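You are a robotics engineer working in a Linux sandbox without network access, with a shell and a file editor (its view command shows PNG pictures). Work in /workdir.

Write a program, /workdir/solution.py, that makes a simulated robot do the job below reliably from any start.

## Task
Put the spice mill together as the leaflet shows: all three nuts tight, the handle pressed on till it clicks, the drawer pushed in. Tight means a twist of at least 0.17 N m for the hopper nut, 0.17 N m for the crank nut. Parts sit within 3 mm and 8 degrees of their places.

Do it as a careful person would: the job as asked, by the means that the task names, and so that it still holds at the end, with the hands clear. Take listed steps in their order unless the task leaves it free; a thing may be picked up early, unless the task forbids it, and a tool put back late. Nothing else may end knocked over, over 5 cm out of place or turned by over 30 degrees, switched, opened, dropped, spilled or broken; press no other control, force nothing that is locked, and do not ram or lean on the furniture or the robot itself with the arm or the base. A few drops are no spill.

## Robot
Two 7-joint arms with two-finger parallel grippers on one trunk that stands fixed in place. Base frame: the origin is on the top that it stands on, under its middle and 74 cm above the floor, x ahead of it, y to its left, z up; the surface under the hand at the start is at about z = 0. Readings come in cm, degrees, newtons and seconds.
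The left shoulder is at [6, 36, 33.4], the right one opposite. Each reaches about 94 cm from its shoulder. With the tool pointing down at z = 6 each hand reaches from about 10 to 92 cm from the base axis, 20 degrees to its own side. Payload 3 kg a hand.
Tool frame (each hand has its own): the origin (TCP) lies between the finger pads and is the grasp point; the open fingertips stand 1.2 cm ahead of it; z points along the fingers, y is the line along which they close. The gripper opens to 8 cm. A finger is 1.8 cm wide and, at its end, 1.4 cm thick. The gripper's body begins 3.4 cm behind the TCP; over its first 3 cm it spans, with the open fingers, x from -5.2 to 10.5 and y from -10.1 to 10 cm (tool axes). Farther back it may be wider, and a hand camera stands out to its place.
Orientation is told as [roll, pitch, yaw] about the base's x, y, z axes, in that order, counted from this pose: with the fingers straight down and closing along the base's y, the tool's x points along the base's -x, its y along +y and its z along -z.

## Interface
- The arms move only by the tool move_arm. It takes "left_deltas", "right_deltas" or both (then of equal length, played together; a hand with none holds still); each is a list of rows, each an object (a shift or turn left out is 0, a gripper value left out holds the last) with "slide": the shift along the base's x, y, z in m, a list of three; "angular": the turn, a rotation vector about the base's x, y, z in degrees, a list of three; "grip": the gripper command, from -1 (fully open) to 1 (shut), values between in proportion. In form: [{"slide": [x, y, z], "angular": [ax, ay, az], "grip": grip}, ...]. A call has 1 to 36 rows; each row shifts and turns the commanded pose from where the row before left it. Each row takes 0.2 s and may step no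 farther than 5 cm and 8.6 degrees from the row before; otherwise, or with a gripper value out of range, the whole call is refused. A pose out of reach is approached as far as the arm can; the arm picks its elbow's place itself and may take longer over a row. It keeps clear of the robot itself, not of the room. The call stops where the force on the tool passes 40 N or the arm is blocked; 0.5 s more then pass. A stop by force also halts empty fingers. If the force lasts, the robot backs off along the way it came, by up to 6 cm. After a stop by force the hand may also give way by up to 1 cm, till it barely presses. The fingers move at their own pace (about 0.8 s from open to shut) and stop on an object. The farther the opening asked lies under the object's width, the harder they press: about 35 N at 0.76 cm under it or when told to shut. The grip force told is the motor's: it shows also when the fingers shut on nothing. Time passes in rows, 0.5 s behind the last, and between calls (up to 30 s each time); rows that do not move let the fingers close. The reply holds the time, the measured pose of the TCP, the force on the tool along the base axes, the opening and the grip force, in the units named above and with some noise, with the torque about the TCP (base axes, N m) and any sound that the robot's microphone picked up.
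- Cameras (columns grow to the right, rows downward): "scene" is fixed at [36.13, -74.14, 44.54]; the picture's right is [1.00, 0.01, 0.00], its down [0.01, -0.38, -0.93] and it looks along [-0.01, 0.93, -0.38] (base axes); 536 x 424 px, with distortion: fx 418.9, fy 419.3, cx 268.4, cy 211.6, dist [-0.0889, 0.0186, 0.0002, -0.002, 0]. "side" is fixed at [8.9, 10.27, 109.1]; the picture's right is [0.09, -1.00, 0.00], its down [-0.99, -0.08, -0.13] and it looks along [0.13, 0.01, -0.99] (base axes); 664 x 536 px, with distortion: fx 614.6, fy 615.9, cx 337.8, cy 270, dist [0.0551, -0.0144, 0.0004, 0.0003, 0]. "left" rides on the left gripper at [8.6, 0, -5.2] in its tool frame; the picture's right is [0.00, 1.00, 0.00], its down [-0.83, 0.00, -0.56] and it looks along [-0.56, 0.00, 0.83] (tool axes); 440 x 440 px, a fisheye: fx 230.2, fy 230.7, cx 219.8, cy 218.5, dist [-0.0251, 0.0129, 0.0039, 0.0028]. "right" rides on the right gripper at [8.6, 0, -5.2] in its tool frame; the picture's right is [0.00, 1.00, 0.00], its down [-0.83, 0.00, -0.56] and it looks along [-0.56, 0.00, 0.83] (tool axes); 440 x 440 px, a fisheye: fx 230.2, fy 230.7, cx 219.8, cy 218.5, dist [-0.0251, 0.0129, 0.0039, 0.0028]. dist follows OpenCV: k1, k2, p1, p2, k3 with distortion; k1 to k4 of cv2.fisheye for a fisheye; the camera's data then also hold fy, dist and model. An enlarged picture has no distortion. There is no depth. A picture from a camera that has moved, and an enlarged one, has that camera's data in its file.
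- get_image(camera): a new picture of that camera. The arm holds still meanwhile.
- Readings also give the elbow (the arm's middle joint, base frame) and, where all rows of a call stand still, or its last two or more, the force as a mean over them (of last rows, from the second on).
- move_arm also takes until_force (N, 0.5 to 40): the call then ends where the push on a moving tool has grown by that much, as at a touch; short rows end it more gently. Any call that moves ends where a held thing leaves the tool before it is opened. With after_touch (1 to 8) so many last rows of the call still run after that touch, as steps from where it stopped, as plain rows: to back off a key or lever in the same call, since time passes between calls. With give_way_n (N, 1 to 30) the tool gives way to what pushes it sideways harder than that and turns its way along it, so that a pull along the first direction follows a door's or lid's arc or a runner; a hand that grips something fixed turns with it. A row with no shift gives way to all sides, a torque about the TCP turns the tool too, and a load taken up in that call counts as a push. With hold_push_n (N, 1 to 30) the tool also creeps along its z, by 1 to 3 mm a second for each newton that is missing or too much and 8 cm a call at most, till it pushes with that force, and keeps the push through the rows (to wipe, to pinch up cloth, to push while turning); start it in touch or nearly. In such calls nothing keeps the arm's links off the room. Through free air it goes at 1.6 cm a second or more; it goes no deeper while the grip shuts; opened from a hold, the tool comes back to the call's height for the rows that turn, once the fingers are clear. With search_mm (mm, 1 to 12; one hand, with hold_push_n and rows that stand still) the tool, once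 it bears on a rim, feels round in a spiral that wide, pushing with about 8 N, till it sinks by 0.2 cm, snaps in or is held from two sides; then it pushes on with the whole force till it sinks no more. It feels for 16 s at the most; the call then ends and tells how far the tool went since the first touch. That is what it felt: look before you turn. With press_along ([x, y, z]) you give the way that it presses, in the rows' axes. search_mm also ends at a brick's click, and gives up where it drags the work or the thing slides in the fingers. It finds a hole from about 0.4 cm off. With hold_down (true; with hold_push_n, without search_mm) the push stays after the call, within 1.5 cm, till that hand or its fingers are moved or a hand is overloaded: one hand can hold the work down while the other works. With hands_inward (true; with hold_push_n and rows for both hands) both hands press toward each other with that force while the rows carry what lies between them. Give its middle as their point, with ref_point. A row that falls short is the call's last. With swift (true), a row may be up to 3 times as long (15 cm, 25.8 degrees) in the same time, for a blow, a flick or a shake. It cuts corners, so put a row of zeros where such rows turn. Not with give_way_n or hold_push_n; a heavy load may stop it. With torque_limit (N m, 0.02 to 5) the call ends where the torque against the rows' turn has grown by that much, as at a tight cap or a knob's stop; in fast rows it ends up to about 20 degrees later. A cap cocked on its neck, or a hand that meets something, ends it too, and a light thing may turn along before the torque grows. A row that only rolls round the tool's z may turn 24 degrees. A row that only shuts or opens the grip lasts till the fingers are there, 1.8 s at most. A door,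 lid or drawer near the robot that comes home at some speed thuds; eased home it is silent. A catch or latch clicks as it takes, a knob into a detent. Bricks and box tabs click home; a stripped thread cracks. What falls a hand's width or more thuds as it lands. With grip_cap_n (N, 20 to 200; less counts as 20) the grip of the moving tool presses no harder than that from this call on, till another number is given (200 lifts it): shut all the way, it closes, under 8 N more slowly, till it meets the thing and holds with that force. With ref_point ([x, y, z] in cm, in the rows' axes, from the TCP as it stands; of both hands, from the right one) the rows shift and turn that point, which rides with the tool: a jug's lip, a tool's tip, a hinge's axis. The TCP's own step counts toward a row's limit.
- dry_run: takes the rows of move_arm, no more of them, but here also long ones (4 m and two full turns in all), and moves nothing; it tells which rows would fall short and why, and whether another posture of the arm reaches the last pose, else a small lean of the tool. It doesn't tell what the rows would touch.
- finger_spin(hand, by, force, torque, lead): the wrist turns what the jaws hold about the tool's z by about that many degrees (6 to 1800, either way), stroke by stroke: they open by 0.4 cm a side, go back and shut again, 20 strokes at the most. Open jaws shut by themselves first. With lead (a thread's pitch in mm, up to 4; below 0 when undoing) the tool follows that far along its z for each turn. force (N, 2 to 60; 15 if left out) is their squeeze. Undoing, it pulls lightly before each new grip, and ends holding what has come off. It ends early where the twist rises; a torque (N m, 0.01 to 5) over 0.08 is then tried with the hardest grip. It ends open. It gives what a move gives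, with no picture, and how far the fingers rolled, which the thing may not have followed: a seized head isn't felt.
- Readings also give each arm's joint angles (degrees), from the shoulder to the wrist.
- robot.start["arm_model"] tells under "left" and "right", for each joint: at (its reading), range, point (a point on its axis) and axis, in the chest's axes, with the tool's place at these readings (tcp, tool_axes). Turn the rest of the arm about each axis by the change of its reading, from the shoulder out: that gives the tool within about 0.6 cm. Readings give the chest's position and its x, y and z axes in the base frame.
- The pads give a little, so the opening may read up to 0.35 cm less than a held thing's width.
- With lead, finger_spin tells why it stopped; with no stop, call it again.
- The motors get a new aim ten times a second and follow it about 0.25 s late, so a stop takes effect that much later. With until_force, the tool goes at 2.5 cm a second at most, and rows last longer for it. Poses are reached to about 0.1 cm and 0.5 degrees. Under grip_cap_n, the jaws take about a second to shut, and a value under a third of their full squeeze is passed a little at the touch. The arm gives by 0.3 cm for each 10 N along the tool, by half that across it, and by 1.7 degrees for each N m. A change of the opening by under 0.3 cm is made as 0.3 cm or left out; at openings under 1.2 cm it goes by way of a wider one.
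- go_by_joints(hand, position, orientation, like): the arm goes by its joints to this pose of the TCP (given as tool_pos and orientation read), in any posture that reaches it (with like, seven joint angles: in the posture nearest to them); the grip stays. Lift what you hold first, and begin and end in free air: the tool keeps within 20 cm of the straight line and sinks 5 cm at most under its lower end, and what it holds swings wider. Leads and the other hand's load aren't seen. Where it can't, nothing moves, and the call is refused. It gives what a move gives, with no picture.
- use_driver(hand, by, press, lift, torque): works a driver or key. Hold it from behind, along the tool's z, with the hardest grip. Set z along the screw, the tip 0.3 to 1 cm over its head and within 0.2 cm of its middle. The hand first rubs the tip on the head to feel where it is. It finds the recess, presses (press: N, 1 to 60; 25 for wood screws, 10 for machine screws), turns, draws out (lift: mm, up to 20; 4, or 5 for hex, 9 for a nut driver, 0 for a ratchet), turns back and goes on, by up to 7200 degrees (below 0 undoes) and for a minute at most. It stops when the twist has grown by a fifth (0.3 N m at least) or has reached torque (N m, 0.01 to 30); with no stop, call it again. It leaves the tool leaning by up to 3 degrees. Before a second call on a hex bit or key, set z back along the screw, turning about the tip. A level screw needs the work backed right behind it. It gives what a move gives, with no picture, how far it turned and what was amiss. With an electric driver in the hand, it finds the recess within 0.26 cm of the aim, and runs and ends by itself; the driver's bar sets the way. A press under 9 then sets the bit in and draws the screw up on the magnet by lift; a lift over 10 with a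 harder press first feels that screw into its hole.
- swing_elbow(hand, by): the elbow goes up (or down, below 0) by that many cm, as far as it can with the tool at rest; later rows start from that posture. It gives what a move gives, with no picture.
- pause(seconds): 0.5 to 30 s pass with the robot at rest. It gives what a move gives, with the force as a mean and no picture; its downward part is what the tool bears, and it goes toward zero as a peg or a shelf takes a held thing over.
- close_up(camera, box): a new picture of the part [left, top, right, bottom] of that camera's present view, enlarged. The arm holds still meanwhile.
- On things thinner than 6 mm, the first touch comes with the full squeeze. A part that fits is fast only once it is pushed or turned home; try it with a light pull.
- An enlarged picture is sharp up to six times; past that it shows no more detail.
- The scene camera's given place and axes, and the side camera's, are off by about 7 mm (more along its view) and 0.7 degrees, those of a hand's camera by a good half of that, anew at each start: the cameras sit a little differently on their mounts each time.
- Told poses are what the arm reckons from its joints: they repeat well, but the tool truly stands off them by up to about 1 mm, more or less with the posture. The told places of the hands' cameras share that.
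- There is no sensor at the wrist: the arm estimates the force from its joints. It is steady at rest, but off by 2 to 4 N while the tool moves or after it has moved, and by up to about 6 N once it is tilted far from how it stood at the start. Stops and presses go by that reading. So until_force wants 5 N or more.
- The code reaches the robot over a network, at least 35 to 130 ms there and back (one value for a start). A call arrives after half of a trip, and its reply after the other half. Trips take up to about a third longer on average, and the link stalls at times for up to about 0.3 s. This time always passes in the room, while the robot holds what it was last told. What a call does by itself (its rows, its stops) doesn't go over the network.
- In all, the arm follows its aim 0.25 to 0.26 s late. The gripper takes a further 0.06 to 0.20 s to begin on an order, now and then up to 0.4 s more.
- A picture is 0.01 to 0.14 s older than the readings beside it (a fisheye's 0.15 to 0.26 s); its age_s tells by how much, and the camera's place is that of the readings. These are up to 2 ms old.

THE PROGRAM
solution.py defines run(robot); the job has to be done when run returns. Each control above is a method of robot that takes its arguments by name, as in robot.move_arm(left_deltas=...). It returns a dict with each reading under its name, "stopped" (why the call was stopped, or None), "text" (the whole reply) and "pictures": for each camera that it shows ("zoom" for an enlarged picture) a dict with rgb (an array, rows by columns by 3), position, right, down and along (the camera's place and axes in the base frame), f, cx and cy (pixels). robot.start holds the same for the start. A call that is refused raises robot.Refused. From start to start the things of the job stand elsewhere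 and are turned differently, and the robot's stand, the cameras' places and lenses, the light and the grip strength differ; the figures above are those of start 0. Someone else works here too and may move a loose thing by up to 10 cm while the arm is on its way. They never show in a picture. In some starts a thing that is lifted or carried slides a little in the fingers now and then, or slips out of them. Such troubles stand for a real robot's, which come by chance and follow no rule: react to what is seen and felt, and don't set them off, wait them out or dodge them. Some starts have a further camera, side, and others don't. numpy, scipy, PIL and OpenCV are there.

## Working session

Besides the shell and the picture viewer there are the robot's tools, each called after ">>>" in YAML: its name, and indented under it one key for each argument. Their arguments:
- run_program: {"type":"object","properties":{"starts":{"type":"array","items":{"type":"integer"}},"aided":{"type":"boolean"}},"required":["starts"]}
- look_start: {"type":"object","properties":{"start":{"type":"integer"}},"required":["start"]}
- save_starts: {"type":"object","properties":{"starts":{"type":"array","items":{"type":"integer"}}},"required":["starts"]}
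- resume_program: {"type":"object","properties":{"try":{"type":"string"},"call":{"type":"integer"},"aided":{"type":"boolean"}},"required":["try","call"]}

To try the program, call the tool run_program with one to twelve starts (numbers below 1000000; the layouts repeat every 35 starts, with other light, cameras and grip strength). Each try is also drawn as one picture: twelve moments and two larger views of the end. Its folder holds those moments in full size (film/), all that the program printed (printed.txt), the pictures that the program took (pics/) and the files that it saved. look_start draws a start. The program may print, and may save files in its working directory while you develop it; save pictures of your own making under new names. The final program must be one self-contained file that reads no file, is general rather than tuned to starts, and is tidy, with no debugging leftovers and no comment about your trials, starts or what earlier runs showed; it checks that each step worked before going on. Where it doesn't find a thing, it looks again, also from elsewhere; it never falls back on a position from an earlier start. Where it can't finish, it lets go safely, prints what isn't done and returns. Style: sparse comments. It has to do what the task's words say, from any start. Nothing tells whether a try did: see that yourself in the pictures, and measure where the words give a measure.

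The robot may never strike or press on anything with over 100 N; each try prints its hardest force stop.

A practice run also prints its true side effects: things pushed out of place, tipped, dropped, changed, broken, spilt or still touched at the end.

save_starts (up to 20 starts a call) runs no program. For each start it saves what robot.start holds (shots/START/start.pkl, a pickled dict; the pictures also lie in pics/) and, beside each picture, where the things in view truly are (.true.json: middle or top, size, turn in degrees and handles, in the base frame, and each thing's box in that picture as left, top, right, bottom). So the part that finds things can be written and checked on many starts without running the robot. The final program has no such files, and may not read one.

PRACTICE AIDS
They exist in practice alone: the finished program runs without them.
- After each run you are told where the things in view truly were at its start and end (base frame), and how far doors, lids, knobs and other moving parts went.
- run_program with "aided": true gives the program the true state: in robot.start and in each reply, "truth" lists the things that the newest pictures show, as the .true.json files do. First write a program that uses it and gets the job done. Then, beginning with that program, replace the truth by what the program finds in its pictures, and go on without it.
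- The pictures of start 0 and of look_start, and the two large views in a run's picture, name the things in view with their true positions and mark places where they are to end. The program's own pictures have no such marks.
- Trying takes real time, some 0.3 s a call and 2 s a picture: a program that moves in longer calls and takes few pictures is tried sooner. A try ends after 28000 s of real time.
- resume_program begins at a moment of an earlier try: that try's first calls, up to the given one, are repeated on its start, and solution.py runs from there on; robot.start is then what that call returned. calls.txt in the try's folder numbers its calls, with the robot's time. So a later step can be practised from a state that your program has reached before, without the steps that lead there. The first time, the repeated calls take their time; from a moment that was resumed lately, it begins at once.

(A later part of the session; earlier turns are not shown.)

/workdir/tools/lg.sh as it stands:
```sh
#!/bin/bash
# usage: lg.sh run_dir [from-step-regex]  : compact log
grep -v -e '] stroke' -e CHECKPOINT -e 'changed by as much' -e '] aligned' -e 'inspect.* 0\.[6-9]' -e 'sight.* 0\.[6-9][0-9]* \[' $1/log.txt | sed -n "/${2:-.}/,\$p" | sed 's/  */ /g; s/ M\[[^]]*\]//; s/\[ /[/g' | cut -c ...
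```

>>> run_program:
  starts: [2,4,16,20,0,3,18]
  aided: true

```text
start 2: the program ran to its end; ended at 1305 s after 1033 calls; force stops 0; side effects: none; picture: runs/043_start2/film.png
truly, at the start (base frame, cm): spice mill case middle [39.3, 19.1, 5.3], turned 117.0 degrees; burr spindle middle [42.1, 38.2, 6.2], turned -129.0 degrees; burr ring middle [44.4, 56.5, 1.2], turned 96.0 degrees; mill hopper middle [18.3, 45.0, 2.3], turned 179.0 degrees; spindle collar middle [24.2, 55.7, 0.6], turned -68.0 degrees; mill crank middle [20.7, -32.0, 1.2], turned -78.0 degrees; mill drawer middle [23.3, -3.7, 1.9], turned -96.0 degrees; hopper nut middle [7.5, -12.2, 0.7], turned 105.0 degrees; hopper nut middle [25.6, 12.1, 0.7], turned 161.0 degrees; crank nut middle [34.5, 4.6, 1.0], turned 166.0 degrees; crank handle middle [32.8, -15.2, 1.3], turned -138.0 degrees; mill leaflet middle [62.4, 5.0, 13.3], turned -87.0 degrees; spindle holder middle [42.1, 38.2, 0.9], turned -129.0 degrees
truly, at the end (base frame, cm): spice mill case middle [27.2, 17.5, 5.3], turned 117.0 degrees; burr spindle middle [27.3, 17.5, 10.8], turned 141.0 degrees; burr ring middle [27.2, 17.5, 8.2], turned -3.0 degrees; mill hopper middle [27.2, 17.5, 10.9], turned 117.0 degrees; spindle collar middle [27.2, 17.5, 13.7], turned -156.0 degrees; mill crank middle [20.7, -32.0, 1.2], turned -78.0 degrees; mill drawer middle [23.3, -3.7, 1.9], turned -96.0 degrees; hopper nut middle [23.9, 23.9, 9.7], turned -162.0 degrees; hopper nut middle [30.5, 11.1, 9.8], turned 116.0 degrees; crank nut middle [34.5, 4.6, 1.0], turned 166.0 degrees; crank handle middle [32.8, -15.2, 1.3], turned -138.0 degrees; spindle holder middle [42.1, 38.2, 0.9], turned -129.0 degrees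; shiso seedling middle [36.0, -70.1, 4.4], turned -55.0 degrees
trying again: the collar does not go in
trying again: no way to take the crank
trying again: no way to take the crank
trying again: no way to take the crank
trying again: no way to take the crank
trying again: no way to take the crank
trying again: no way to take the crank
trying again: no way to take the crank
trying again: no way to take the crank
trying again: no way to take the crank
stopping: too many tries
not done: crank on the square, crank nut tight, crank along the case, handle pressed on, crank still along the case, drawer pushed in

start 4: the program ran to its end; ended at 1475 s after 1146 calls; force stops 0; side effects: sm drawer is still touched; picture: runs/043_start4/film.png
truly, at the start (base frame, cm): spice mill case middle [36.2, 0.4, 5.3], turned -88.0 degrees; burr spindle middle [47.8, 12.7, 6.2], turned -89.0 degrees; burr ring middle [34.9, 26.4, 1.2], turned 90.0 degrees; mill hopper middle [23.3, 22.1, 2.3], turned 88.0 degrees; spindle collar middle [47.1, 30.4, 0.6], turned 138.0 degrees; mill crank middle [43.6, -21.3, 1.2], turned -109.0 degrees; mill drawer middle [15.8, -0.7, 1.9], turned -110.0 degrees; hopper nut middle [47.7, -5.4, 0.7], turned -115.0 degrees; hopper nut middle [17.9, -13.7, 0.7], turned -33.0 degrees; crank nut middle [34.5, -30.5, 1.0], turned 136.0 degrees; crank handle middle [33.3, -13.0, 1.3], turned 85.0 degrees; mill leaflet middle [61.6, -13.5, 13.3], turned -93.0 degrees; spindle holder middle [47.8, 12.7, 0.9], turned -89.0 degrees
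truly, at the end (base frame, cm): spice mill case middle [36.2, 0.4, 5.3], turned -89.0 degrees; burr spindle middle [36.2, 0.4, 10.8], turned 150.0 degrees; burr ring middle [36.1, 0.4, 8.2], turned 31.0 degrees; mill hopper middle [36.2, 0.4, 10.9], turned 92.0 degrees; spindle collar middle [36.2, 0.4, 13.7], turned 86.0 degrees; mill crank middle [39.6, -1.0, 15.5], turned -23.0 degrees; mill drawer middle [32.6, -48.0, 37.3], turned 90.0 degrees; hopper nut middle [36.0, 7.6, 9.8], turned -157.0 degrees; hopper nut middle [36.3, -6.8, 9.8], turned 34.0 degrees; crank nut middle [36.3, 0.4, 16.1], turned -123.0 degrees; crank handle middle [42.9, -2.5, 16.8], turned -56.0 degrees
trying again: the burr ring slipped out of the fingers
trying again: the hopper nut slipped out of the fingers
trying again: the fingers missed the crank
trying again: the case is not where it was
trying again: the drawer has shifted in the fingers
trying again: no place to put the drawer down
trying again: no place to put the drawer down
trying again: no place to put the drawer down
trying again: no place to put the drawer down
trying again: no place to put the drawer down
trying again: no place to put the drawer down
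trying again: no place to put the drawer down
stopping: too many tries
not done: drawer pushed in

start 16: the program ran to its end; ended at 1449 s after 1036 calls; force stops 22, the hardest at 40 N; side effects: none; picture: runs/043_start16/film.png
truly, at the start (base frame, cm): spice mill case middle [21.3, -10.1, 5.3], turned 91.0 degrees; burr spindle middle [43.3, -4.8, 6.2], turned -66.0 degrees; burr ring middle [37.6, 15.7, 1.2], turned 46.0 degrees; mill hopper middle [11.6, 15.6, 2.3], turned 179.0 degrees; spindle collar middle [30.5, 21.7, 0.6], turned -172.0 degrees; mill crank middle [25.9, -42.7, 1.2], turned -98.0 degrees; mill drawer middle [39.4, -41.8, 1.9], turned 51.0 degrees; hopper nut middle [22.9, -33.3, 0.7], turned -45.0 degrees; hopper nut middle [37.3, -16.3, 0.7], turned 98.0 degrees; crank nut middle [16.8, -36.1, 1.0], turned -15.0 degrees; crank handle middle [28.7, -54.0, 1.3], turned -119.0 degrees; mill leaflet middle [63.6, -8.1, 13.3], turned -92.0 degrees; spindle holder middle [43.3, -4.8, 0.9], turned -66.0 degrees
truly, at the end (base frame, cm): spice mill case middle [29.2, -19.1, 5.3], turned 90.0 degrees; burr spindle middle [29.2, -19.1, 10.8], turned -91.0 degrees; burr ring middle [29.2, -19.1, 8.2], turned 30.0 degrees; mill hopper middle [29.2, -19.1, 10.9], turned -89.0 degrees; spindle collar middle [29.2, -19.1, 13.7], turned -161.0 degrees; mill crank middle [32.9, -19.1, 14.9], turned -1.0 degrees; mill drawer middle [39.4, -41.8, 1.9], turned 51.0 degrees; hopper nut middle [29.3, -26.3, 9.8], turned -50.0 degrees; hopper nut middle [29.2, -11.9, 9.8], turned 92.0 degrees; crank nut middle [16.8, -36.1, 1.0], turned -15.0 degrees; crank handle middle [28.7, -54.0, 1.3], turned -119.0 degrees
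trying again: the hopper nut slipped out of the fingers
trying again: the crank slipped out of the fingers
trying again: the crank slipped out of the fingers
trying again: the fingers met something at the crank nut
trying again: the fingers met something at the crank nut
trying again: the fingers met something at the crank nut
trying again: the fingers met something at the crank nut
trying again: the fingers met something at the crank nut
trying again: the fingers met something at the crank nut
trying again: the fingers met something at the crank nut
trying again: the left hand did not get there: out of reach
trying again: the fingers met something at the crank nut
stopping: too many tries
not done: crank nut tight, crank along the case, handle pressed on, crank still along the case, drawer pushed in

start 20: the program ran to its end; ended at 1420 s after 1160 calls; force stops 0; side effects: none; picture: runs/043_start20/film.png
truly, at the start (base frame, cm): spice mill case middle [38.9, -9.4, 5.3], turned -143.0 degrees; burr spindle middle [31.8, 13.2, 6.2], turned -71.0 degrees; burr ring middle [51.5, 30.3, 1.2], turned 28.0 degrees; mill hopper middle [27.5, 31.2, 2.3], turned 82.0 degrees; spindle collar middle [21.2, 7.3, 0.6], turned -127.0 degrees; mill crank middle [21.4, -35.5, 1.2], turned -13.0 degrees; mill drawer middle [31.5, -49.3, 1.9], turned 68.0 degrees; hopper nut middle [19.4, -19.4, 0.7], turned -162.0 degrees; hopper nut middle [18.0, -3.6, 0.7], turned -36.0 degrees; crank nut middle [31.3, -33.1, 1.0], turned -154.0 degrees; crank handle middle [22.3, -28.3, 1.3], turned -5.0 degrees; mill leaflet middle [63.3, -5.3, 13.3], turned -92.0 degrees
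truly, at the end (base frame, cm): spice mill case middle [38.8, -9.4, 5.3], turned -141.0 degrees; burr spindle middle [38.8, -9.4, 10.8], turned -149.0 degrees; burr ring middle [38.8, -9.4, 8.2], turned -21.0 degrees; mill hopper middle [38.8, -9.4, 10.9], turned 39.0 degrees; spindle collar middle [38.8, -9.4, 13.7], turned 137.0 degrees; mill crank middle [36.0, -11.7, 15.5], turned -141.0 degrees; mill drawer middle [37.4, -7.7, 2.9], turned -141.0 degrees; hopper nut middle [44.4, -4.9, 9.7], turned -123.0 degrees; hopper nut middle [33.2, -13.9, 9.7], turned -126.0 degrees; crank nut middle [38.7, -9.5, 16.1], turned -92.0 degrees; crank handle middle [33.2, -14.0, 16.8], turned 169.0 degrees
trying again: the hopper is not where it was
trying again: the handle does not go in
the spice mill is together

start 0: the program ran to its end; ended at 1466 s after 1151 calls; force stops 6, the hardest at 40 N; side effects: none; picture: runs/043_start0/film.png
truly, at the start (base frame, cm): spice mill case middle [34.4, 10.7, 5.3], turned -88.0 degrees; burr spindle middle [41.6, 27.1, 6.2], turned -83.0 degrees; burr ring middle [16.7, 17.1, 1.2], turned -110.0 degrees; mill hopper middle [22.7, 42.0, 2.3], turned 69.0 degrees; spindle collar middle [47.8, 11.7, 0.6], turned -104.0 degrees; mill crank middle [46.0, -20.5, 1.2], turned -106.0 degrees; mill drawer middle [40.5, -8.6, 1.9], turned -89.0 degrees; hopper nut middle [20.6, -10.0, 0.7], turned -23.0 degrees; hopper nut middle [46.5, 0.2, 0.7], turned -53.0 degrees; crank nut middle [8.8, -17.2, 1.0], turned -4.0 degrees; crank handle middle [24.1, -18.5, 1.3], turned 155.0 degrees; mill leaflet middle [62.6, -0.7, 13.3], turned -86.0 degrees; spindle holder middle [41.6, 27.1, 0.9], turned -83.0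 degrees
truly, at the end (base frame, cm): spice mill case middle [34.2, 10.7, 5.3], turned -88.0 degrees; burr spindle middle [34.2, 10.6, 10.8], turned -97.0 degrees; burr ring middle [34.1, 10.7, 8.2], turned -28.0 degrees; mill hopper middle [34.2, 10.7, 10.9], turned 92.0 degrees; spindle collar middle [34.1, 10.6, 13.7], turned -168.0 degrees; mill crank middle [34.3, 7.0, 15.5], turned -89.0 degrees; mill drawer middle [29.9, 10.6, 2.9], turned -88.0 degrees; hopper nut middle [34.3, 3.5, 9.7], turned -78.0 degrees; hopper nut middle [34.0, 17.9, 9.7], turned -169.0 degrees; crank nut middle [34.2, 10.6, 16.1], turned -149.0 degrees; crank handle middle [34.4, 3.4, 16.8], turned -93.0 degrees
trying again: the fingers met something at the collar
trying again: the drawer is not home
trying again: the drawer is not home
trying again: the drawer is not home
trying again: the drawer is not home
trying again: the right hand did not get there: stopped in row 4 (right hand): the force on the tool passed its limit at 40 N (the readings are from after the stop); the commanded pose is now the measured one
trying again: the drawer is not home
trying again: the drawer is not home
trying again: the right hand did not get there: stopped in row 5 (right hand): the force on the tool passed its limit at 40 N (the readings are from after the stop); the commanded pose is now the measured one
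trying again: the drawer is not home
stopping: too many tries
not done: drawer pushed in

start 3: the program ran to its end; ended at 1561 s after 1166 calls; force stops 2, the hardest at 40 N; side effects: none; picture: runs/043_start3/film.png
truly, at the start (base frame, cm): spice mill case middle [18.9, 2.8, 5.3], turned 75.0 degrees; burr spindle middle [48.2, 19.4, 6.2], turned -78.0 degrees; burr ring middle [41.9, 2.1, 1.2], turned -160.0 degrees; mill hopper middle [24.8, 43.8, 2.3], turned -104.0 degrees; spindle collar middle [31.3, 19.4, 0.6], turned -54.0 degrees; mill crank middle [5.3, -11.5, 1.2], turned -70.0 degrees; mill drawer middle [31.4, -18.2, 1.9], turned 3.0 degrees; hopper nut middle [31.7, 13.2, 0.7], turned 16.0 degrees; hopper nut middle [43.5, 10.1, 0.7], turned -13.0 degrees; crank nut middle [40.2, -24.0, 1.0], turned -168.0 degrees; crank handle middle [33.9, -1.0, 1.3], turned -168.0 degrees; mill leaflet middle [63.9, 7.8, 13.3], turned -92.0 degrees; spindle holder middle [48.2, 19.4, 0.9], turned -78.0 degrees
truly, at the end (base frame, cm): spice mill case middle [26.3, 4.5, 5.3], turned 74.0 degrees; burr spindle middle [26.3, 4.5, 10.8], turned 70.0 degrees; burr ring middle [26.3, 4.5, 8.2], turned -166.0 degrees; mill hopper middle [26.3, 4.5, 10.9], turned -105.0 degrees; spindle collar middle [26.3, 4.5, 13.7], turned -176.0 degrees; mill crank middle [27.2, 8.0, 15.5], turned 76.0 degrees; mill drawer middle [28.4, 3.9, 2.9], turned 74.0 degrees; hopper nut middle [24.4, -2.4, 9.8], turned -101.0 degrees; hopper nut middle [28.2, 11.4, 9.8], turned -18.0 degrees; crank nut middle [26.3, 4.5, 16.1], turned -151.0 degrees; crank handle middle [28.0, 11.5, 16.8], turned 8.0 degrees
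trying again: the drawer has shifted in the fingers
trying again: the drawer has shifted in the fingers
the spice mill is together

start 18: the program ran to its end; ended at 1354 s after 1037 calls; force stops 0; side effects: none; picture: runs/043_start18/film.png
truly, at the start (base frame, cm): spice mill case middle [39.4, -2.6, 5.3], turned -96.0 degrees; burr spindle middle [36.2, 16.2, 6.2], turned -88.0 degrees; burr ring middle [47.6, 14.1, 1.2], turned 113.0 degrees; mill hopper middle [19.0, 20.9, 2.3], turned 60.0 degrees; spindle collar middle [44.1, 26.8, 0.6], turned 174.0 degrees; mill crank middle [28.8, -35.9, 1.2], turned 15.0 degrees; mill drawer middle [43.9, -23.3, 1.9], turned 21.0 degrees; hopper nut middle [32.8, -19.4, 0.7], turned 101.0 degrees; hopper nut middle [22.7, -27.3, 0.7], turned 83.0 degrees; crank nut middle [18.0, -42.0, 1.0], turned 37.0 degrees; crank handle middle [24.0, -21.3, 1.3], turned 124.0 degrees; mill leaflet middle [63.5, 0.1, 13.3], turned -93.0 degrees; spindle holder middle [36.2, 16.2, 0.9], turned -88.0 degrees
truly, at the end (base frame, cm): spice mill case middle [39.4, -2.6, 5.3], turned -96.0 degrees; burr spindle middle [39.4, -2.6, 10.8], turned 168.0 degrees; burr ring middle [39.4, -2.6, 8.2], turned 24.0 degrees; mill hopper middle [39.4, -2.5, 10.9], turned 84.0 degrees; spindle collar middle [39.4, -2.6, 13.7], turned 134.0 degrees; mill crank middle [39.1, -6.2, 15.5], turned -95.0 degrees; mill drawer middle [37.2, -2.4, 2.9], turned -96.0 degrees; hopper nut middle [40.1, 4.5, 9.7], turned 64.0 degrees; hopper nut middle [38.6, -9.8, 9.7], turned -137.0 degrees; crank nut middle [39.4, -2.6, 16.1], turned 129.0 degrees; crank handle middle [38.7, -9.8, 16.9], turned -114.0 degrees
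trying again: the left hand did not get there: out of reach
trying again: the case is not where it was
trying again: the case is not where it was
trying again: the case is not where it was
the spice mill is together
```

```bash
cd /workdir; grep -v ' ok ' /tmp/all.txt | cut -c1-250; grep -c ' ok ' /tmp/all.txt; echo == 16; tools/lg.sh runs/043_start16 'STEP crank on' 160 | grep -v -e showing -e twists -e 'found case' | head -32; grep 'passed its limit' runs/043_start16/log.txt | cut -c1-14 | tr '\n' ' '
```

```text
2 FAIL crank on the square: no way to take the crank ["room([[39,19],[27,19],[27,17]],[hoppernut])", shift:hopper nut, room([[39,19],[27,19],[27,17]],[]), slow:case:33, shift:hopper, shift:hopper nut, squeeze, squeeze, squeeze]  66s 2078deg
11 FAIL crank on the square: no way to take the crank ["room([[27,-1],[31,-7]],[drawer])", shift:drawer, room([[27,-1],[31,-7]],[]), slow:case:41, squeeze, squeeze, squeeze]  63s 1706deg
33
== 16
[1006s #742] STEP crank on the square
[1008s #745] square 0.45 81.2
[1008s #745] shift crank right 2.74 [26.19 -40.97 1.7 ] ypr[-97.7 40. 0. ] [34.41 14. 0. ] ypr[0. 0. 0.]
[1024s #756] gripped pos[26.13, -41.08, 1.73] o[0.6, 40.0, -97.2] F[-1.7, 1.7, 0.2] w1.78 g26.2
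[1025s #757] move_arm says ['stopped in row 4 (right hand): the held thing left the tool; the commanded pose is now the measured one']
[1025s #757] WIDTH 1.78 0.0
[1025s #757] FAILED the crank slipped out of the fingers
[1027s #758] MOVED mill crank 1.8 [25.8, -43.6, 1.2] -97.0 0 [[36.0, 48.0, 42.0], [26.0, -44.0, 6.0]]
[1034s #767] found crank 0.56 0.49 True [1. 1. 1.] RIGHT off 1.0 turned 176 [26. -47.]
[1034s #768] found crank 0.55 0.49 True [1. 1. 1.] RIGHT off 1.0 turned 176 [26. -47.]
[1034s #769] found crank 0.5 0.48 True [1. 1. 1.] RIGHT off 1.1 turned 176 [26. -47.]
[1047s #773] found crank 0.65 0.41 True [1. 1. 1.] RIGHT off 0.9 turned 2 [26. -40.]
[1047s #774] found crank 0.65 0.4 True [1. 1. 1.] RIGHT off 0.9 turned 2 [26. -40.]
[1047s #775] found crank 0.56 0.39 True [1. 1. 1.] RIGHT off 0.9 turned 2 [26. -40.]
[1063s #780] found crank 0.44 0.24 True [0.87 0.94 1. ] FALSE off 35.3 turned 98 [26. -8.]
[1063s #781] found crank 0.39 0.76 True [1. 1. 1.] RIGHT off 0.9 turned 1 [26. -40.]
[1080s #787] square 0.44 10.0
[1080s #787] shift crank left 2.68 [26.15 -41.6 1.54] ypr[-96.5 -10. 0. ] [41.11 15.8 0. ] ypr[-150. 0. 0.]
[1097s #796] gripped pos[26.1, -41.8, 1.54] o[0.1, -10.2, -97.0] F[0.4, 1.0, -0.2] w1.78 g26.2
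[1098s #797] move_arm says ['stopped in row 4 (left hand): the held thing left the tool; the commanded pose is now the measured one']
[1098s #797] WIDTH 1.78 0.0
[1098s #797] FAILED the crank slipped out of the fingers
[1110s #809] found crank 0.51 0.46 True [1. 1. 1.] FALSE off 3.7 turned 36 [25. -36.]
[1110s #810] found crank 0.5 0.46 True [1. 1. 1.] FALSE off 3.7 turned 35 [25. -36.]
[1110s #811] found crank 0.37 0.31 False [0.06 0.22 1. ] FALSE off 27.1 turned 172 [38. -22.]
[1124s #815] found crank 0.56 0.47 True [1. 1. 1.] FALSE off 3.6 turned 35 [25. -36.]
[1124s #816] found crank 0.56 0.47 True [1. 1. 1.] FALSE off 3.6 turned 35 [25. -36.]
[1124s #817] found crank 0.47 0.47 True [1. 1. 1.] FALSE off 3.6 turned 35 [25. -36.]
[1137s #821] found crank 0.66 0.7 True [1. 1. 1.] FALSE off 3.7 turned 35 [25. -36.]
[1155s #827] square 0.46 -2.1
[1155s #827] fit plan crank left 2.43 1.78 [1.6 -0. 1.4] ypr[180. 0. 0.]
[1172s #840] gripped pos[26.05, -37.48, 1.36] o[0.2, -0.2, 117.2] F[-0.3, -0.7, -0.3] w1.78 g26.2
[174s #125] mo [175s #126] mo [176s #127] mo [178s #128] mo [180s #130] mo [181s #131] mo [182s #132] mo [185s #134] mo [186s #135] mo [187s #136] mo [189s #137] mo [191s #139] mo [192s #140] mo [194s #141] mo [195s #142] mo [197s #144] mo [199s #145] mo [200s #146] mo [201s #147] mo [202s #148] mo [204s #149] mo [206s #150] mo 
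```

```bash
cd /workdir; ls; wc -l src/*.py; ls runs | tail -20
```

```text
cal0.pkl
cal1.pkl
dims.pkl
pics
runs
shots
solution.py
src
src_old1
start0
tools
truth_all.json
v
    95 src/a_geom.py
   241 src/b_arm.py
   296 src/c_eye.py
   199 src/d_parts.py
   203 src/e_robot.py
   152 src/f_look.py
   352 src/g_move.py
   312 src/h_steps.py
   189 src/i_drawer.py
   233 src/j_find.py
    77 src/k_run.py
  2349 total
040_start16
040_start2
040_start20
040_start29
040_start4
041_start0
041_start13
041_start16
041_start2
041_start20
041_start29
041_start4
042_start0
043_start0
043_start16
043_start18
043_start2
043_start20
043_start3
043_start4
```

```bash
cd /workdir; cat src/a_geom.py src/b_arm.py src/e_robot.py
```

```text
"""Assembles the spice mill with two arms. Lengths are in cm, angles in degrees."""
import collections
import contextlib
import copy
import functools
import itertools

import cv2
import numpy as np
from scipy.spatial.transform import Rotation

X, Y, Z = np.eye(3)
DOWN = np.diag([-1.0, 1.0, -1.0, 1.0])
HANDS = ('left', 'right')


class Failed(Exception):
    """A step did not work out."""


# ---------------------------------------------------------------- geometry

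def best(scored):
    return scored[0]


def norm(v):
    return np.linalg.norm(v, axis=-1)


def unit(v):
    return v / (norm(v)[..., None] + 1e-12)


def wrap(angle, period=360):
    return (angle + period / 2) % period - period / 2


def about(axis, angle):
    """Rotation matrices about the coordinate axis 0, 1 or 2."""
    a = np.radians(angle)
    j, k = (axis + 1) % 3, (axis + 2) % 3
    R = np.zeros(np.shape(a) + (3, 3))
    R[..., axis, axis] = 1
    R[..., j, j] = R[..., k, k] = np.cos(a)
    R[..., k, j] = np.sin(a)
    R[..., j, k] = -np.sin(a)
    return R


def frame(p, R):
    T = np.eye(4)
    T[:3, :3], T[:3, 3] = R, p
    return T


def at(x=0.0, y=0.0, z=0.0, yaw=0.0, pitch=0.0, roll=0.0):
    return frame((x, y, z), about(2, yaw) @ about(1, pitch) @ about(0, roll))


def inv(T):
    return frame(-T[:3, 3] @ T[:3, :3], T[:3, :3].T)


def apply(T, points):
    return np.asarray(points, float) @ T[:3, :3].T + T[:3, 3]


def shifted(T, by):
    return frame(T[:3, 3] + by, T[:3, :3])


def turn(vector):
    return Rotation.from_rotvec(vector, degrees=True).as_matrix()


def turn_between(A, B):
    return Rotation.from_matrix(B[:3, :3] @ A[:3, :3].T).as_rotvec(degrees=True)


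def angle_between(a, b):
    return np.degrees(np.arctan2(norm(np.cross(a, b)), np.dot(a, b)))


def heading(v):
    return np.degrees(np.arctan2(v[1], v[0]))


def yaw_of(T):
    return heading(T[:3, 0])


def blend(A, B, s):
    return frame(A[:3, 3] + s * (B[:3, 3] - A[:3, 3]), turn(s * turn_between(A, B)) @ A[:3, :3])


# ---------------------------------------------------------------- arm model

LINKS = np.array([[0, 0, 0], [0, 0, 0], [0, 0, 0], [8.25, 0, 31.6], [-8.25, 0, 38.4], [0, 0, 0], [-8.8, 0, 20.7]])


def bead(a, b, radius, count):
    return [(*p, radius) for p in np.linspace(a, b, count)]


# Spheres (x, y, z, radius) in the frame of each joint; the last frame is the tool's.
LINK_SPHERES = {
    0: bead((0, -6, 0), (0, 6, 0), 6.8, 3),
    2: bead((0, 0, 9), (0, 0, 22), 6.5, 3),
    3: bead((0, -5.5, 0), (0, 5.5, 0), 6.8, 3) + bead((-8.25, 0, 8), (-8.25, 0, 16), 6.5, 2),
    4: bead((0, 0, -16), (0, 0, -8), 7.0, 2) + bead((0, -6, 0), (0, 6, 0), 5.4, 4),
    6: bead((0, 0, -24.5), (0, 0, -14), 5.0, 3) + bead((0, -6, -12.5), (0, 6, -12.5), 3.6, 2)
    + bead((0, -7.3, -8.2), (0, 7.3, -8.2), 3.4, 6) + bead((0, -8.4, -5.3), (0, 8.4, -5.3), 2.3, 11)
    + [(-4.0, 0, -5.3, 1.7), (-3.0, 0, -7.8, 2.4), (5.5, 0, -8.2, 1.6), (9.2, 0, -6.2, 2.0)],
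}
OWNER = np.concatenate([[link] * len(spheres) for link, spheres in LINK_SPHERES.items()])
LINK_RADII = np.concatenate([np.array(spheres)[:, 3] for spheres in LINK_SPHERES.values()])


def finger_spheres(width):
    shape = [(-0.4, 0.7, 0.6, 0.7), (0.4, 0.7, 0.6, 0.7), (0, 0.9, -0.6, 1.0), (0, 1.5, -2.2, 1.3)]
    return np.array([(x, side * (width / 2 + y), z, r) for side in (-1, 1) for x, y, z, r in shape])


class Kinematics:
    def __init__(self, model, chest):
        self.shoulder = chest + model['point'][0]
        limit = np.array([125, 100, 115, 176, 142, 155, 166])[:, None]
        self.range = np.clip(np.array(model['range'], float), -limit, limit)
        self.sign = np.where(np.arange(7) % 2, 1.0, np.sign(model['axis'][0][2]))

    def frames(self, q):
        b = np.asarray(q, float) * self.sign
        p, R, out = self.shoulder + np.zeros(b.shape[:-1] + (3,)), np.eye(3), []
        for i in range(7):
            p = p + R @ LINKS[i]
            R = R @ about(2 - i % 2, b[..., i])
            out.append((p, R))
        return out

    def tool(self, q):
        return frame(*self.frames(q)[-1])

    def slack(self, q):
        return np.minimum(q - self.range[:, 0], self.range[:, 1] - q)

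    def postures(self, T, step=3.0):
        """All joint angles that put the tool at T, sampled along the last joint."""
        last = np.arange(*self.range[6], step) * self.sign[6]
        b7 = np.tile(last, 4)
        wrist_side, shoulder_side = np.repeat([[1, 1, -1, -1], [1, -1, 1, -1]], len(last), axis=1)
        R6 = T[:3, :3] @ about(2, -b7)
        wrist = T[:3, 3] - self.shoulder - R6 @ LINKS[6]
        upper, fore = norm(LINKS[3]), norm(LINKS[4])
        with np.errstate(invalid='ignore'):
            b4 = np.degrees(np.arccos((norm(wrist) ** 2 - upper ** 2 - fore ** 2) / (2 * upper * fore)))
            b4 += angle_between(LINKS[3], LINKS[4])
            v4 = about(1, -b4) @ LINKS[3] + LINKS[4]
            v6 = np.einsum('nji,nj->ni', R6, wrist)
            sin5 = -v6[:, 1] / v4[:, 0]
            cos5 = wrist_side * np.sqrt(1 - sin5 ** 2)
        b5 = np.degrees(np.arctan2(sin5, cos5))
        b6 = np.degrees(np.arctan2(v4[:, 0] * cos5, v4[:, 2]) - np.arctan2(v6[:, 0], v6[:, 2]))
        b6 = wrap(b6 - 70) + 70
        R3 = R6 @ about(1, -b6) @ about(2, -b5) @ about(1, -b4) * shoulder_side[:, None, None]
        b1 = np.degrees(np.arctan2(R3[:, 1, 2], R3[:, 0, 2]))
        b2 = shoulder_side * np.degrees(np.arccos(np.clip(R3[:, 2, 2] * shoulder_side, -1, 1)))
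        b3 = np.degrees(np.arctan2(R3[:, 2, 1], -R3[:, 2, 0]))
        q = np.c_[b1, b2, b3, b4, b5, b6, b7] * self.sign
        return q[(self.slack(q) > 2).all(1)]

    def awkwardness(self, q):
        near_limit = np.maximum(0, 1 - self.slack(q) / [20, 20, 20, 10, 20, 15, 20]) ** 2
        stretched = np.maximum(0, 65 - q[..., 3]) / 25
        return (q[..., 0] / 90) ** 4 + (q[..., 2] / 70) ** 2 + (q[..., 4] / 110) ** 2 + 2 * near_limit.sum(-1) + stretched ** 2

    def spheres(self, q, extra):
        """Centres and radii that cover the arm, with extra spheres riding on the tool."""
        frames = self.frames(np.atleast_2d(q))
        centres = []
        for link, spheres in (*LINK_SPHERES.items(), (6, extra)):
            p, R = frames[link]
            centres.append(p[:, None] + np.asarray(spheres)[:, :3] @ R.transpose(0, 2, 1))
        return np.concatenate(centres, 1), np.r_[LINK_RADII, extra[:, 3]]


def block(T, half, rounding=0.0):
    """A box about T with rounded upright edges; a cylinder where the rounding is its half width."""
    return T, np.array(half, float), rounding


def block_distance(blk, points):
    T, half, rounding = blk
    d = np.abs((points - T[:3, 3]) @ T[:3, :3]) - half
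    dx, dy = d[..., 0] + rounding, d[..., 1] + rounding
    flat = np.hypot(np.maximum(dx, 0), np.maximum(dy, 0)) + np.minimum(np.maximum(dx, dy), 0) - rounding
    return np.hypot(np.maximum(flat, 0), np.maximum(d[..., 2], 0)) + np.minimum(np.maximum(flat, d[..., 2]), 0)


def gap(blocks, points):
    return min(block_distance(blk, points).min() for blk in blocks)


def stand_blocks(shoulders):
    blocks = [block(at(z=5), (5.8, 5.8, 5), 5.8), block(at(-2.5, 0, 11.3), (11, 3.2, 2.2)),
              block(at(-12.8, 0, 48, pitch=-19.5), (2.5, 2.5, 40), 2.5)]
    for x, y, _ in shoulders:
        blocks += [block(at(x, y, 14), (6.5, 6.5, 14), 6.5), block(at(x - 4, y, 7.5), (11.9, 9.8, 7.5), 8)]
    return blocks


class Room:
    """What one arm has to keep clear of, and the search for postures and paths in it."""

    def __init__(self, arm, extra, blocks, stand, other, squeeze):
        self.arm, self.extra, self.blocks, self.stand, self.other = arm, extra, blocks, stand, other
        self.squeeze = squeeze

    def clearance(self, q):
        c, r = self.arm.spheres(q, self.extra)
        owner = np.r_[OWNER, [7] * len(self.extra)]
        clear = np.where(owner < 7, c[..., 2] - r, 9.0)
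        for blk in self.blocks:
            clear = np.minimum(clear, block_distance(blk, c) - r)
        clear += self.squeeze * (owner == 6) - 1.5 * (owner < 6)
        far, near = owner >= 3, owner <= 2
        for blk in self.stand:
            clear[:, far] = np.minimum(clear[:, far], block_distance(blk, c[:, far]) - r[far] - 0.3)
        wrist = (owner >= 4) & (np.arange(len(r)) > np.argmax(owner == 4) + 1)
        own = norm(c[:, wrist, None] - c[:, None, near]) - r[wrist, None] - r[near]
        oc, orad = self.other
        square = (c ** 2).sum(-1)[..., None] + (oc ** 2).sum(-1) - 2 * c @ oc.T
        other = np.sqrt(np.maximum(square, 0)) - r[:, None] - orad - 1.0
        return np.minimum(clear.min(1), np.minimum(own.min((1, 2)), other.min((1, 2))))

    def follow(self, poses, start=None, roomy=1.5):
        """Best continuous postures through these tool poses as (cost, postures), or None."""
        steps = [poses[0]]
        for A, B in zip(poses, poses[1:]):
            count = int(max(norm(B[:3, 3] - A[:3, 3]) / 3, norm(turn_between(A, B)) / 15)) + 1
            steps += [blend(A, B, (i + 1) / count) for i in range(count)]
        chain = self.arm.postures(steps[0], 6.0) if start is None else np.array([start])
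        chain = chain[np.argsort(self.arm.awkwardness(chain))[:40], None]
        for T in steps[1:]:
            options = self.arm.postures(T)
            if not len(options) or not len(chain):
                return None
            jump = norm(chain[:, -1, None] - options)
            chain = np.concatenate([chain, options[jump.argmin(1), None]], 1)[jump.min(1) < 32]
        if not len(chain):
            return None
        cost = self.arm.awkwardness(chain).max(1)
        order = np.argsort(cost)
        for pick in (order[:3], order[3::2]):
            if len(pick):
                clear = self.clearance(chain[pick].reshape(-1, 7)).reshape(len(pick), -1).min(1)
                total = np.where(clear > 0, cost[pick] + 2 * np.maximum(0, 1 - clear / roomy) ** 2, np.inf)
                if np.isfinite(total.min()):
                    return total.min(), chain[pick[total.argmin()]]
        return None

    def path(self, start, goal):
        """Joint waypoints from start to goal."""
        for margin in (2.0, 1.0, 0.4) if self.clearance(goal) > -1.3 else ():
            points = self.path_with(start, goal, margin)
            if points:
                return points
        raise Failed('no free path')

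    def path_with(self, start, goal, margin):
        ends = np.minimum(self.clearance(np.array([start, goal])) - 0.15, margin)

        def free(a, b):
            q = np.linspace(a, b, int(np.abs(b - a) @ [1, 1, 0.8, 0.8, 0.4, 0.4, 0.2] / 2) + 2)
            need = np.minimum(ends[0] + margin / 50 * norm(q - start), ends[1] + margin / 50 * norm(q - goal))
            need = np.minimum(need, margin)
            return all((self.clearance(q[s]) >= need[s]).all() for s in (slice(None, None, 7), slice(None)))

        if free(start, goal):
            return [goal]
        raised = [self.raised(q) for q in (start, goal)]
        for a, b in sorted(itertools.product(*raised), key=lambda ab: norm(ab[0] - start) + norm(ab[1] - goal)):
            if free(start, a) and free(b, goal) and free(a, b):
                return self.shortened([start, a, b, goal], free)
        return self.shortened(self.grow(start, goal, raised, free), free)

    def raised(self, q):
        T, out = self.arm.tool(q), [q]
        outward = unit((T[:3, 3] - self.arm.shoulder) * (1, 1, 0))
        for by in (6 * Z, 14 * Z, 24 * Z, 8 * Z + 10 * outward):
            options = self.arm.postures(shifted(T, by))
            if len(options):
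                out.append(options[norm(options - q).argmin()])
        return out

    def grow(self, start, goal, raised, free):
        """Two random trees that grow toward each other."""
        rng = np.random.default_rng(0)
        trees = [[(root, None)] + [(q, 0) for q in more[1:] if free(root, q)]
                 for root, more in zip((start, goal), raised)]

        def extend(tree, aim, steps):
            index = norm(np.array([q for q, _ in tree]) - aim).argmin()
            for _ in range(steps):
                q = tree[index][0]
                new = q + (aim - q) * min(1, 30 / (norm(aim - q) + 1e-9))
                if not free(q, new):
                    break
                tree.append((new, index))
                index = len(tree) - 1
                if norm(new - aim) < 1e-6:
                    break
            return index

        def branch(tree, index):
            return [] if index is None else [tree[index][0]] + branch(tree, tree[index][1])

        for i in range(500):
            aim = start + rng.uniform() * (goal - start) + rng.normal(0, 20 + i / 10, 7)
            aim = np.clip(aim, self.arm.range[:, 0] + 6, np.minimum(self.arm.range[:, 1] - 6, 168))
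            aim[5] = min(aim[5], 130)
            a, b = i % 2, 1 - i % 2
            tips = {a: extend(trees[a], aim, 2)}
            tips[b] = extend(trees[b], trees[a][tips[a]][0], 20)
            if norm(trees[0][tips[0]][0] - trees[1][tips[1]][0]) < 1e-6:
                return branch(trees[0], tips[0])[::-1] + branch(trees[1], tips[1])[1:]
        return []

    @staticmethod
    def shortened(points, free):
        out, i = [], 0
        while i < len(points) - 1:
            i = next(j for j in range(len(points) - 1, i, -1) if j == i + 1 or free(points[i], points[j]))
            out.append(points[i])
        return out


# ---------------------------------------------------------------- the robot

CAMERA = frame((8.6, 0, -5.2), unit(np.array([[0, 1, 0], [-0.827, 0, -0.562], [-0.562, 0, 0.827]])).T)


def opening(width):
    return float(np.clip(1 - width / 4, -1, 1))


class Hand:
    def __init__(self, cell, name):
        start = cell.robot.start
        self.cell, self.name = cell, name
        self.arm = Kinematics(start['arm_model'][name], np.array(start['chest position']))
        self.mount = np.eye(4)
        self.held, self.grasp, self.span = None, None, 0.0
        self.way_out = []

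    def read(self, what):
        return np.array(self.cell.state[f'{self.name}_{what}'], float)

    @property
    def other(self):
        return next(hand for hand in self.cell.hands if hand is not self)

    @property
    def q(self):
        return self.read('joint angles')

    @property
    def width(self):
        return float(self.read('width'))

    @property
    def pose(self):
        roll, pitch, yaw = self.read('orientation')
        return at(*self.read('tool_pos'), yaw, pitch, roll) @ DOWN

    def riders(self, width=None):
        spheres = finger_spheres(self.width if width is None else width)
        if self.held:
            load = self.held.kind.spheres
            spheres = np.r_[spheres, np.c_[apply(self.grasp, load[:, :3]), load[:, 3]]]
        return spheres

    def room(self, width=None, without=(), alone=False):
        """This arm's room; alone: as it will be once the other arm is parked."""
        other = self.other
        centres, radii = other.arm.spheres(other.home if alone else other.q, other.riders())
        cell = self.cell
        return Room(self.arm, self.riders(width), cell.blocks(without), cell.stand, (centres[0], radii), cell.squeeze)

    def rows(self, T, step=3.0, swing=7.0):
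        now = self.pose
        shift, swivel = T[:3, 3] - now[:3, 3], turn_between(now, T)
        count = int(max(norm(shift) / step, norm(swivel) / swing)) + 1
        return [{'slide': list(shift / count / 100), 'angular': list(swivel / count)}] * count

    def move(self, control, **arguments):
        reply = self.cell.call(control, **arguments)
        if self.held and abs(self.width - self.span) > 0.12: log('WIDTH', self.span, self.width)  #D
        if self.held and ('left the tool' in str(reply['stopped']) or self.width < min(0.15, self.span - 0.15)):
            part, self.held = self.held, None
            part.pose = self.pose @ self.grasp
            raise Failed(f'the {part.kind.name} slipped out of the fingers')
        return reply

    def play(self, rows, **options):
        for i in range(0, len(rows), 36):
            reply = self.move('move_arm', **{f'{self.name}_deltas': rows[i:i + 36]}, **options)
            if reply['stopped']:
                break
        return reply

    def line(self, T, step=3.0, swing=7.0):
        stopped = self.play(self.rows(T, step, swing))['stopped']
        if stopped or norm((self.pose - T)[:3, 3]) > 1:
            raise Failed(f"the {self.name} hand did not get there: {stopped or 'out of reach'}")

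    def touch(self, T, step, force):
        """Goes toward T and tells whether it met something on the way."""
        return bool(self.play(self.rows(T, step), until_force=force)['stopped'])

    def settle(self, T):
        """Goes to T and takes up what friction in the joints leaves over."""
        self.line(T, 2.0)
        for _ in range(4):
            now = self.pose
            if norm(T[:3, 3] - now[:3, 3]) < 0.05 and norm(turn_between(now, T)) < 0.4:
                break
            self.line(blend(now, T, 0.6))

    def grip(self, width, **options):
        return self.play([{'grip': opening(width)}], **options)

    def hop(self, q, T=None):
        T = self.arm.tool(q) if T is None else T
        angles = Rotation.from_matrix((T @ DOWN)[:3, :3]).as_euler('xyz', degrees=True)
        try:
            stopped = self.move('go_by_joints', hand=self.name, position=T[:3, 3].tolist(),
                                orientation=angles.tolist(), like=q.tolist())['stopped']
        except self.cell.robot.Refused as why:
            log('REFUSED', self.name, why, self.q, q.round(1), self.other.q)  #D
            for share in np.linspace(self.q, q, 5)[1:]:
                self.line(self.arm.tool(share))
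        else:
            if stopped:
                raise Failed(f'the {self.name} arm was stopped: {stopped}')

    def travel(self, goal, T=None, without=()):
        """Goes to these joint angles round whatever is in the way."""
        last, self.way_out = self.q, []
        for point in self.room(without=without).path(last, goal):
            count = int(np.abs(point - last)[:6].max() / 60) + 1
            for q in np.linspace(last, point, count + 1)[1:]:
                self.hop(q, T if np.allclose(q, goal) else None)
            last = point
        self.way_out = [self.pose]
        watch(self.cell)  #D

    def back_out(self):
        """Returns to where the last travel ended."""
        while self.way_out:
            self.line(self.way_out.pop(), 1.5)

    @property
    def screens(self):
        screens = [(gripper_mesh(self.width), self.pose)]
        return screens + [(self.held.kind.mesh, self.pose @ self.grasp)] if self.held else screens

    def picture(self):
        self.cell.come_to_rest()
        return View(self.cell.call('get_image', camera=self.name)['pictures'][self.name], self.mount)

    def zoom(self, points, margin=1.0):
        """An enlarged picture that holds these points."""
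        self.cell.come_to_rest()
        wide = self.cell.lenses[self.name]
        local = apply(inv(self.pose @ CAMERA @ self.mount), points)
        uv = wide.pixels(local)
        half = np.ptp(uv, axis=0).max() / 2 + margin * wide.focal[0] / norm(local).min()
        half = int(np.clip(half, wide.size[0] / 12, wide.size[0] * 0.33))
        middle = np.clip((uv.min(0) + uv.max(0)) / 2, half, wide.size - half).astype(int)
        box = [*(middle - half).tolist(), *(middle + half).tolist()]
        return View(self.cell.call('close_up', camera=self.name, box=box)['pictures']['zoom'], self.mount)


class Cell:
    """The robot and what it knows of the table."""

    def __init__(self, robot):
        self.robot, self.state = robot, robot.start
        self.hands = [Hand(self, name) for name in HANDS]
        self.stand = stand_blocks([hand.arm.shoulder for hand in self.hands])
        self.lenses = {name: View(picture) for name, picture in robot.start['pictures'].items()}
        self.parts, self.sides, self.unseen = {}, {-1: 66, 1: 66}, []
        self.suspect, self.squeeze, self.moving, self.clicks = None, 0.0, False, 0
        for hand in self.hands:
            T = at(36, 48 * np.sign(hand.arm.shoulder[1]), 42) @ DOWN
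            postures = hand.arm.postures(T)
            hand.home = postures[(hand.arm.awkwardness(postures) + norm(postures - hand.q) / 300).argmin()]

    @property
    def case(self):
        return self.parts['case']

    @property
    def known(self):
        held = [hand.held for hand in self.hands]
        return [part for part in self.parts.values() if part.pose is not None and part not in held]

    @property
    def loose(self):
        return [part for part in self.parts.values() if part.kind.holds and part.seat is None]

    def place(self, part, pose):
        """Notes a part's pose; the case takes the fitted parts along."""
        part.pose = pose
        for other in self.parts.values() if part.kind is CASE else ():
            if other.seat is not None:
                other.pose = pose @ other.seat

    def call(self, control, **arguments):
        reply = getattr(self.robot, control)(**arguments)
        if 'left_tool_pos' in reply:
            self.state = reply
        self.moving = control in ('move_arm', 'go_by_joints')
        self.clicks += any('heard' in line and ('snap' in line or 'click' in line) for line in reply['text'].splitlines())
        dbg_call(self, control, arguments, reply)  #D
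        return reply

    def come_to_rest(self):
        """Pictures are older than the readings beside them, so the arm has to have stood still for a moment."""
        if self.moving:
            self.call('pause', seconds=0.5)

    def blocks(self, without=()):
        """The things on the table, the wall behind it, and the sides, of which no more is free than the parts need."""
        for side in (-1, 1):
            self.sides[side] = max([self.sides[side]] + [side * part.middle[1] + 14 for part in self.known])
        walls = [slab(50, 150, 0, 150, x=123.5)] + [slab(150, 50, 0, 150, y=side * (y + 50)) for side, y in self.sides.items()]
        return walls + self.unseen + [blk for part in self.known if part not in without for blk in part.blocks]
```

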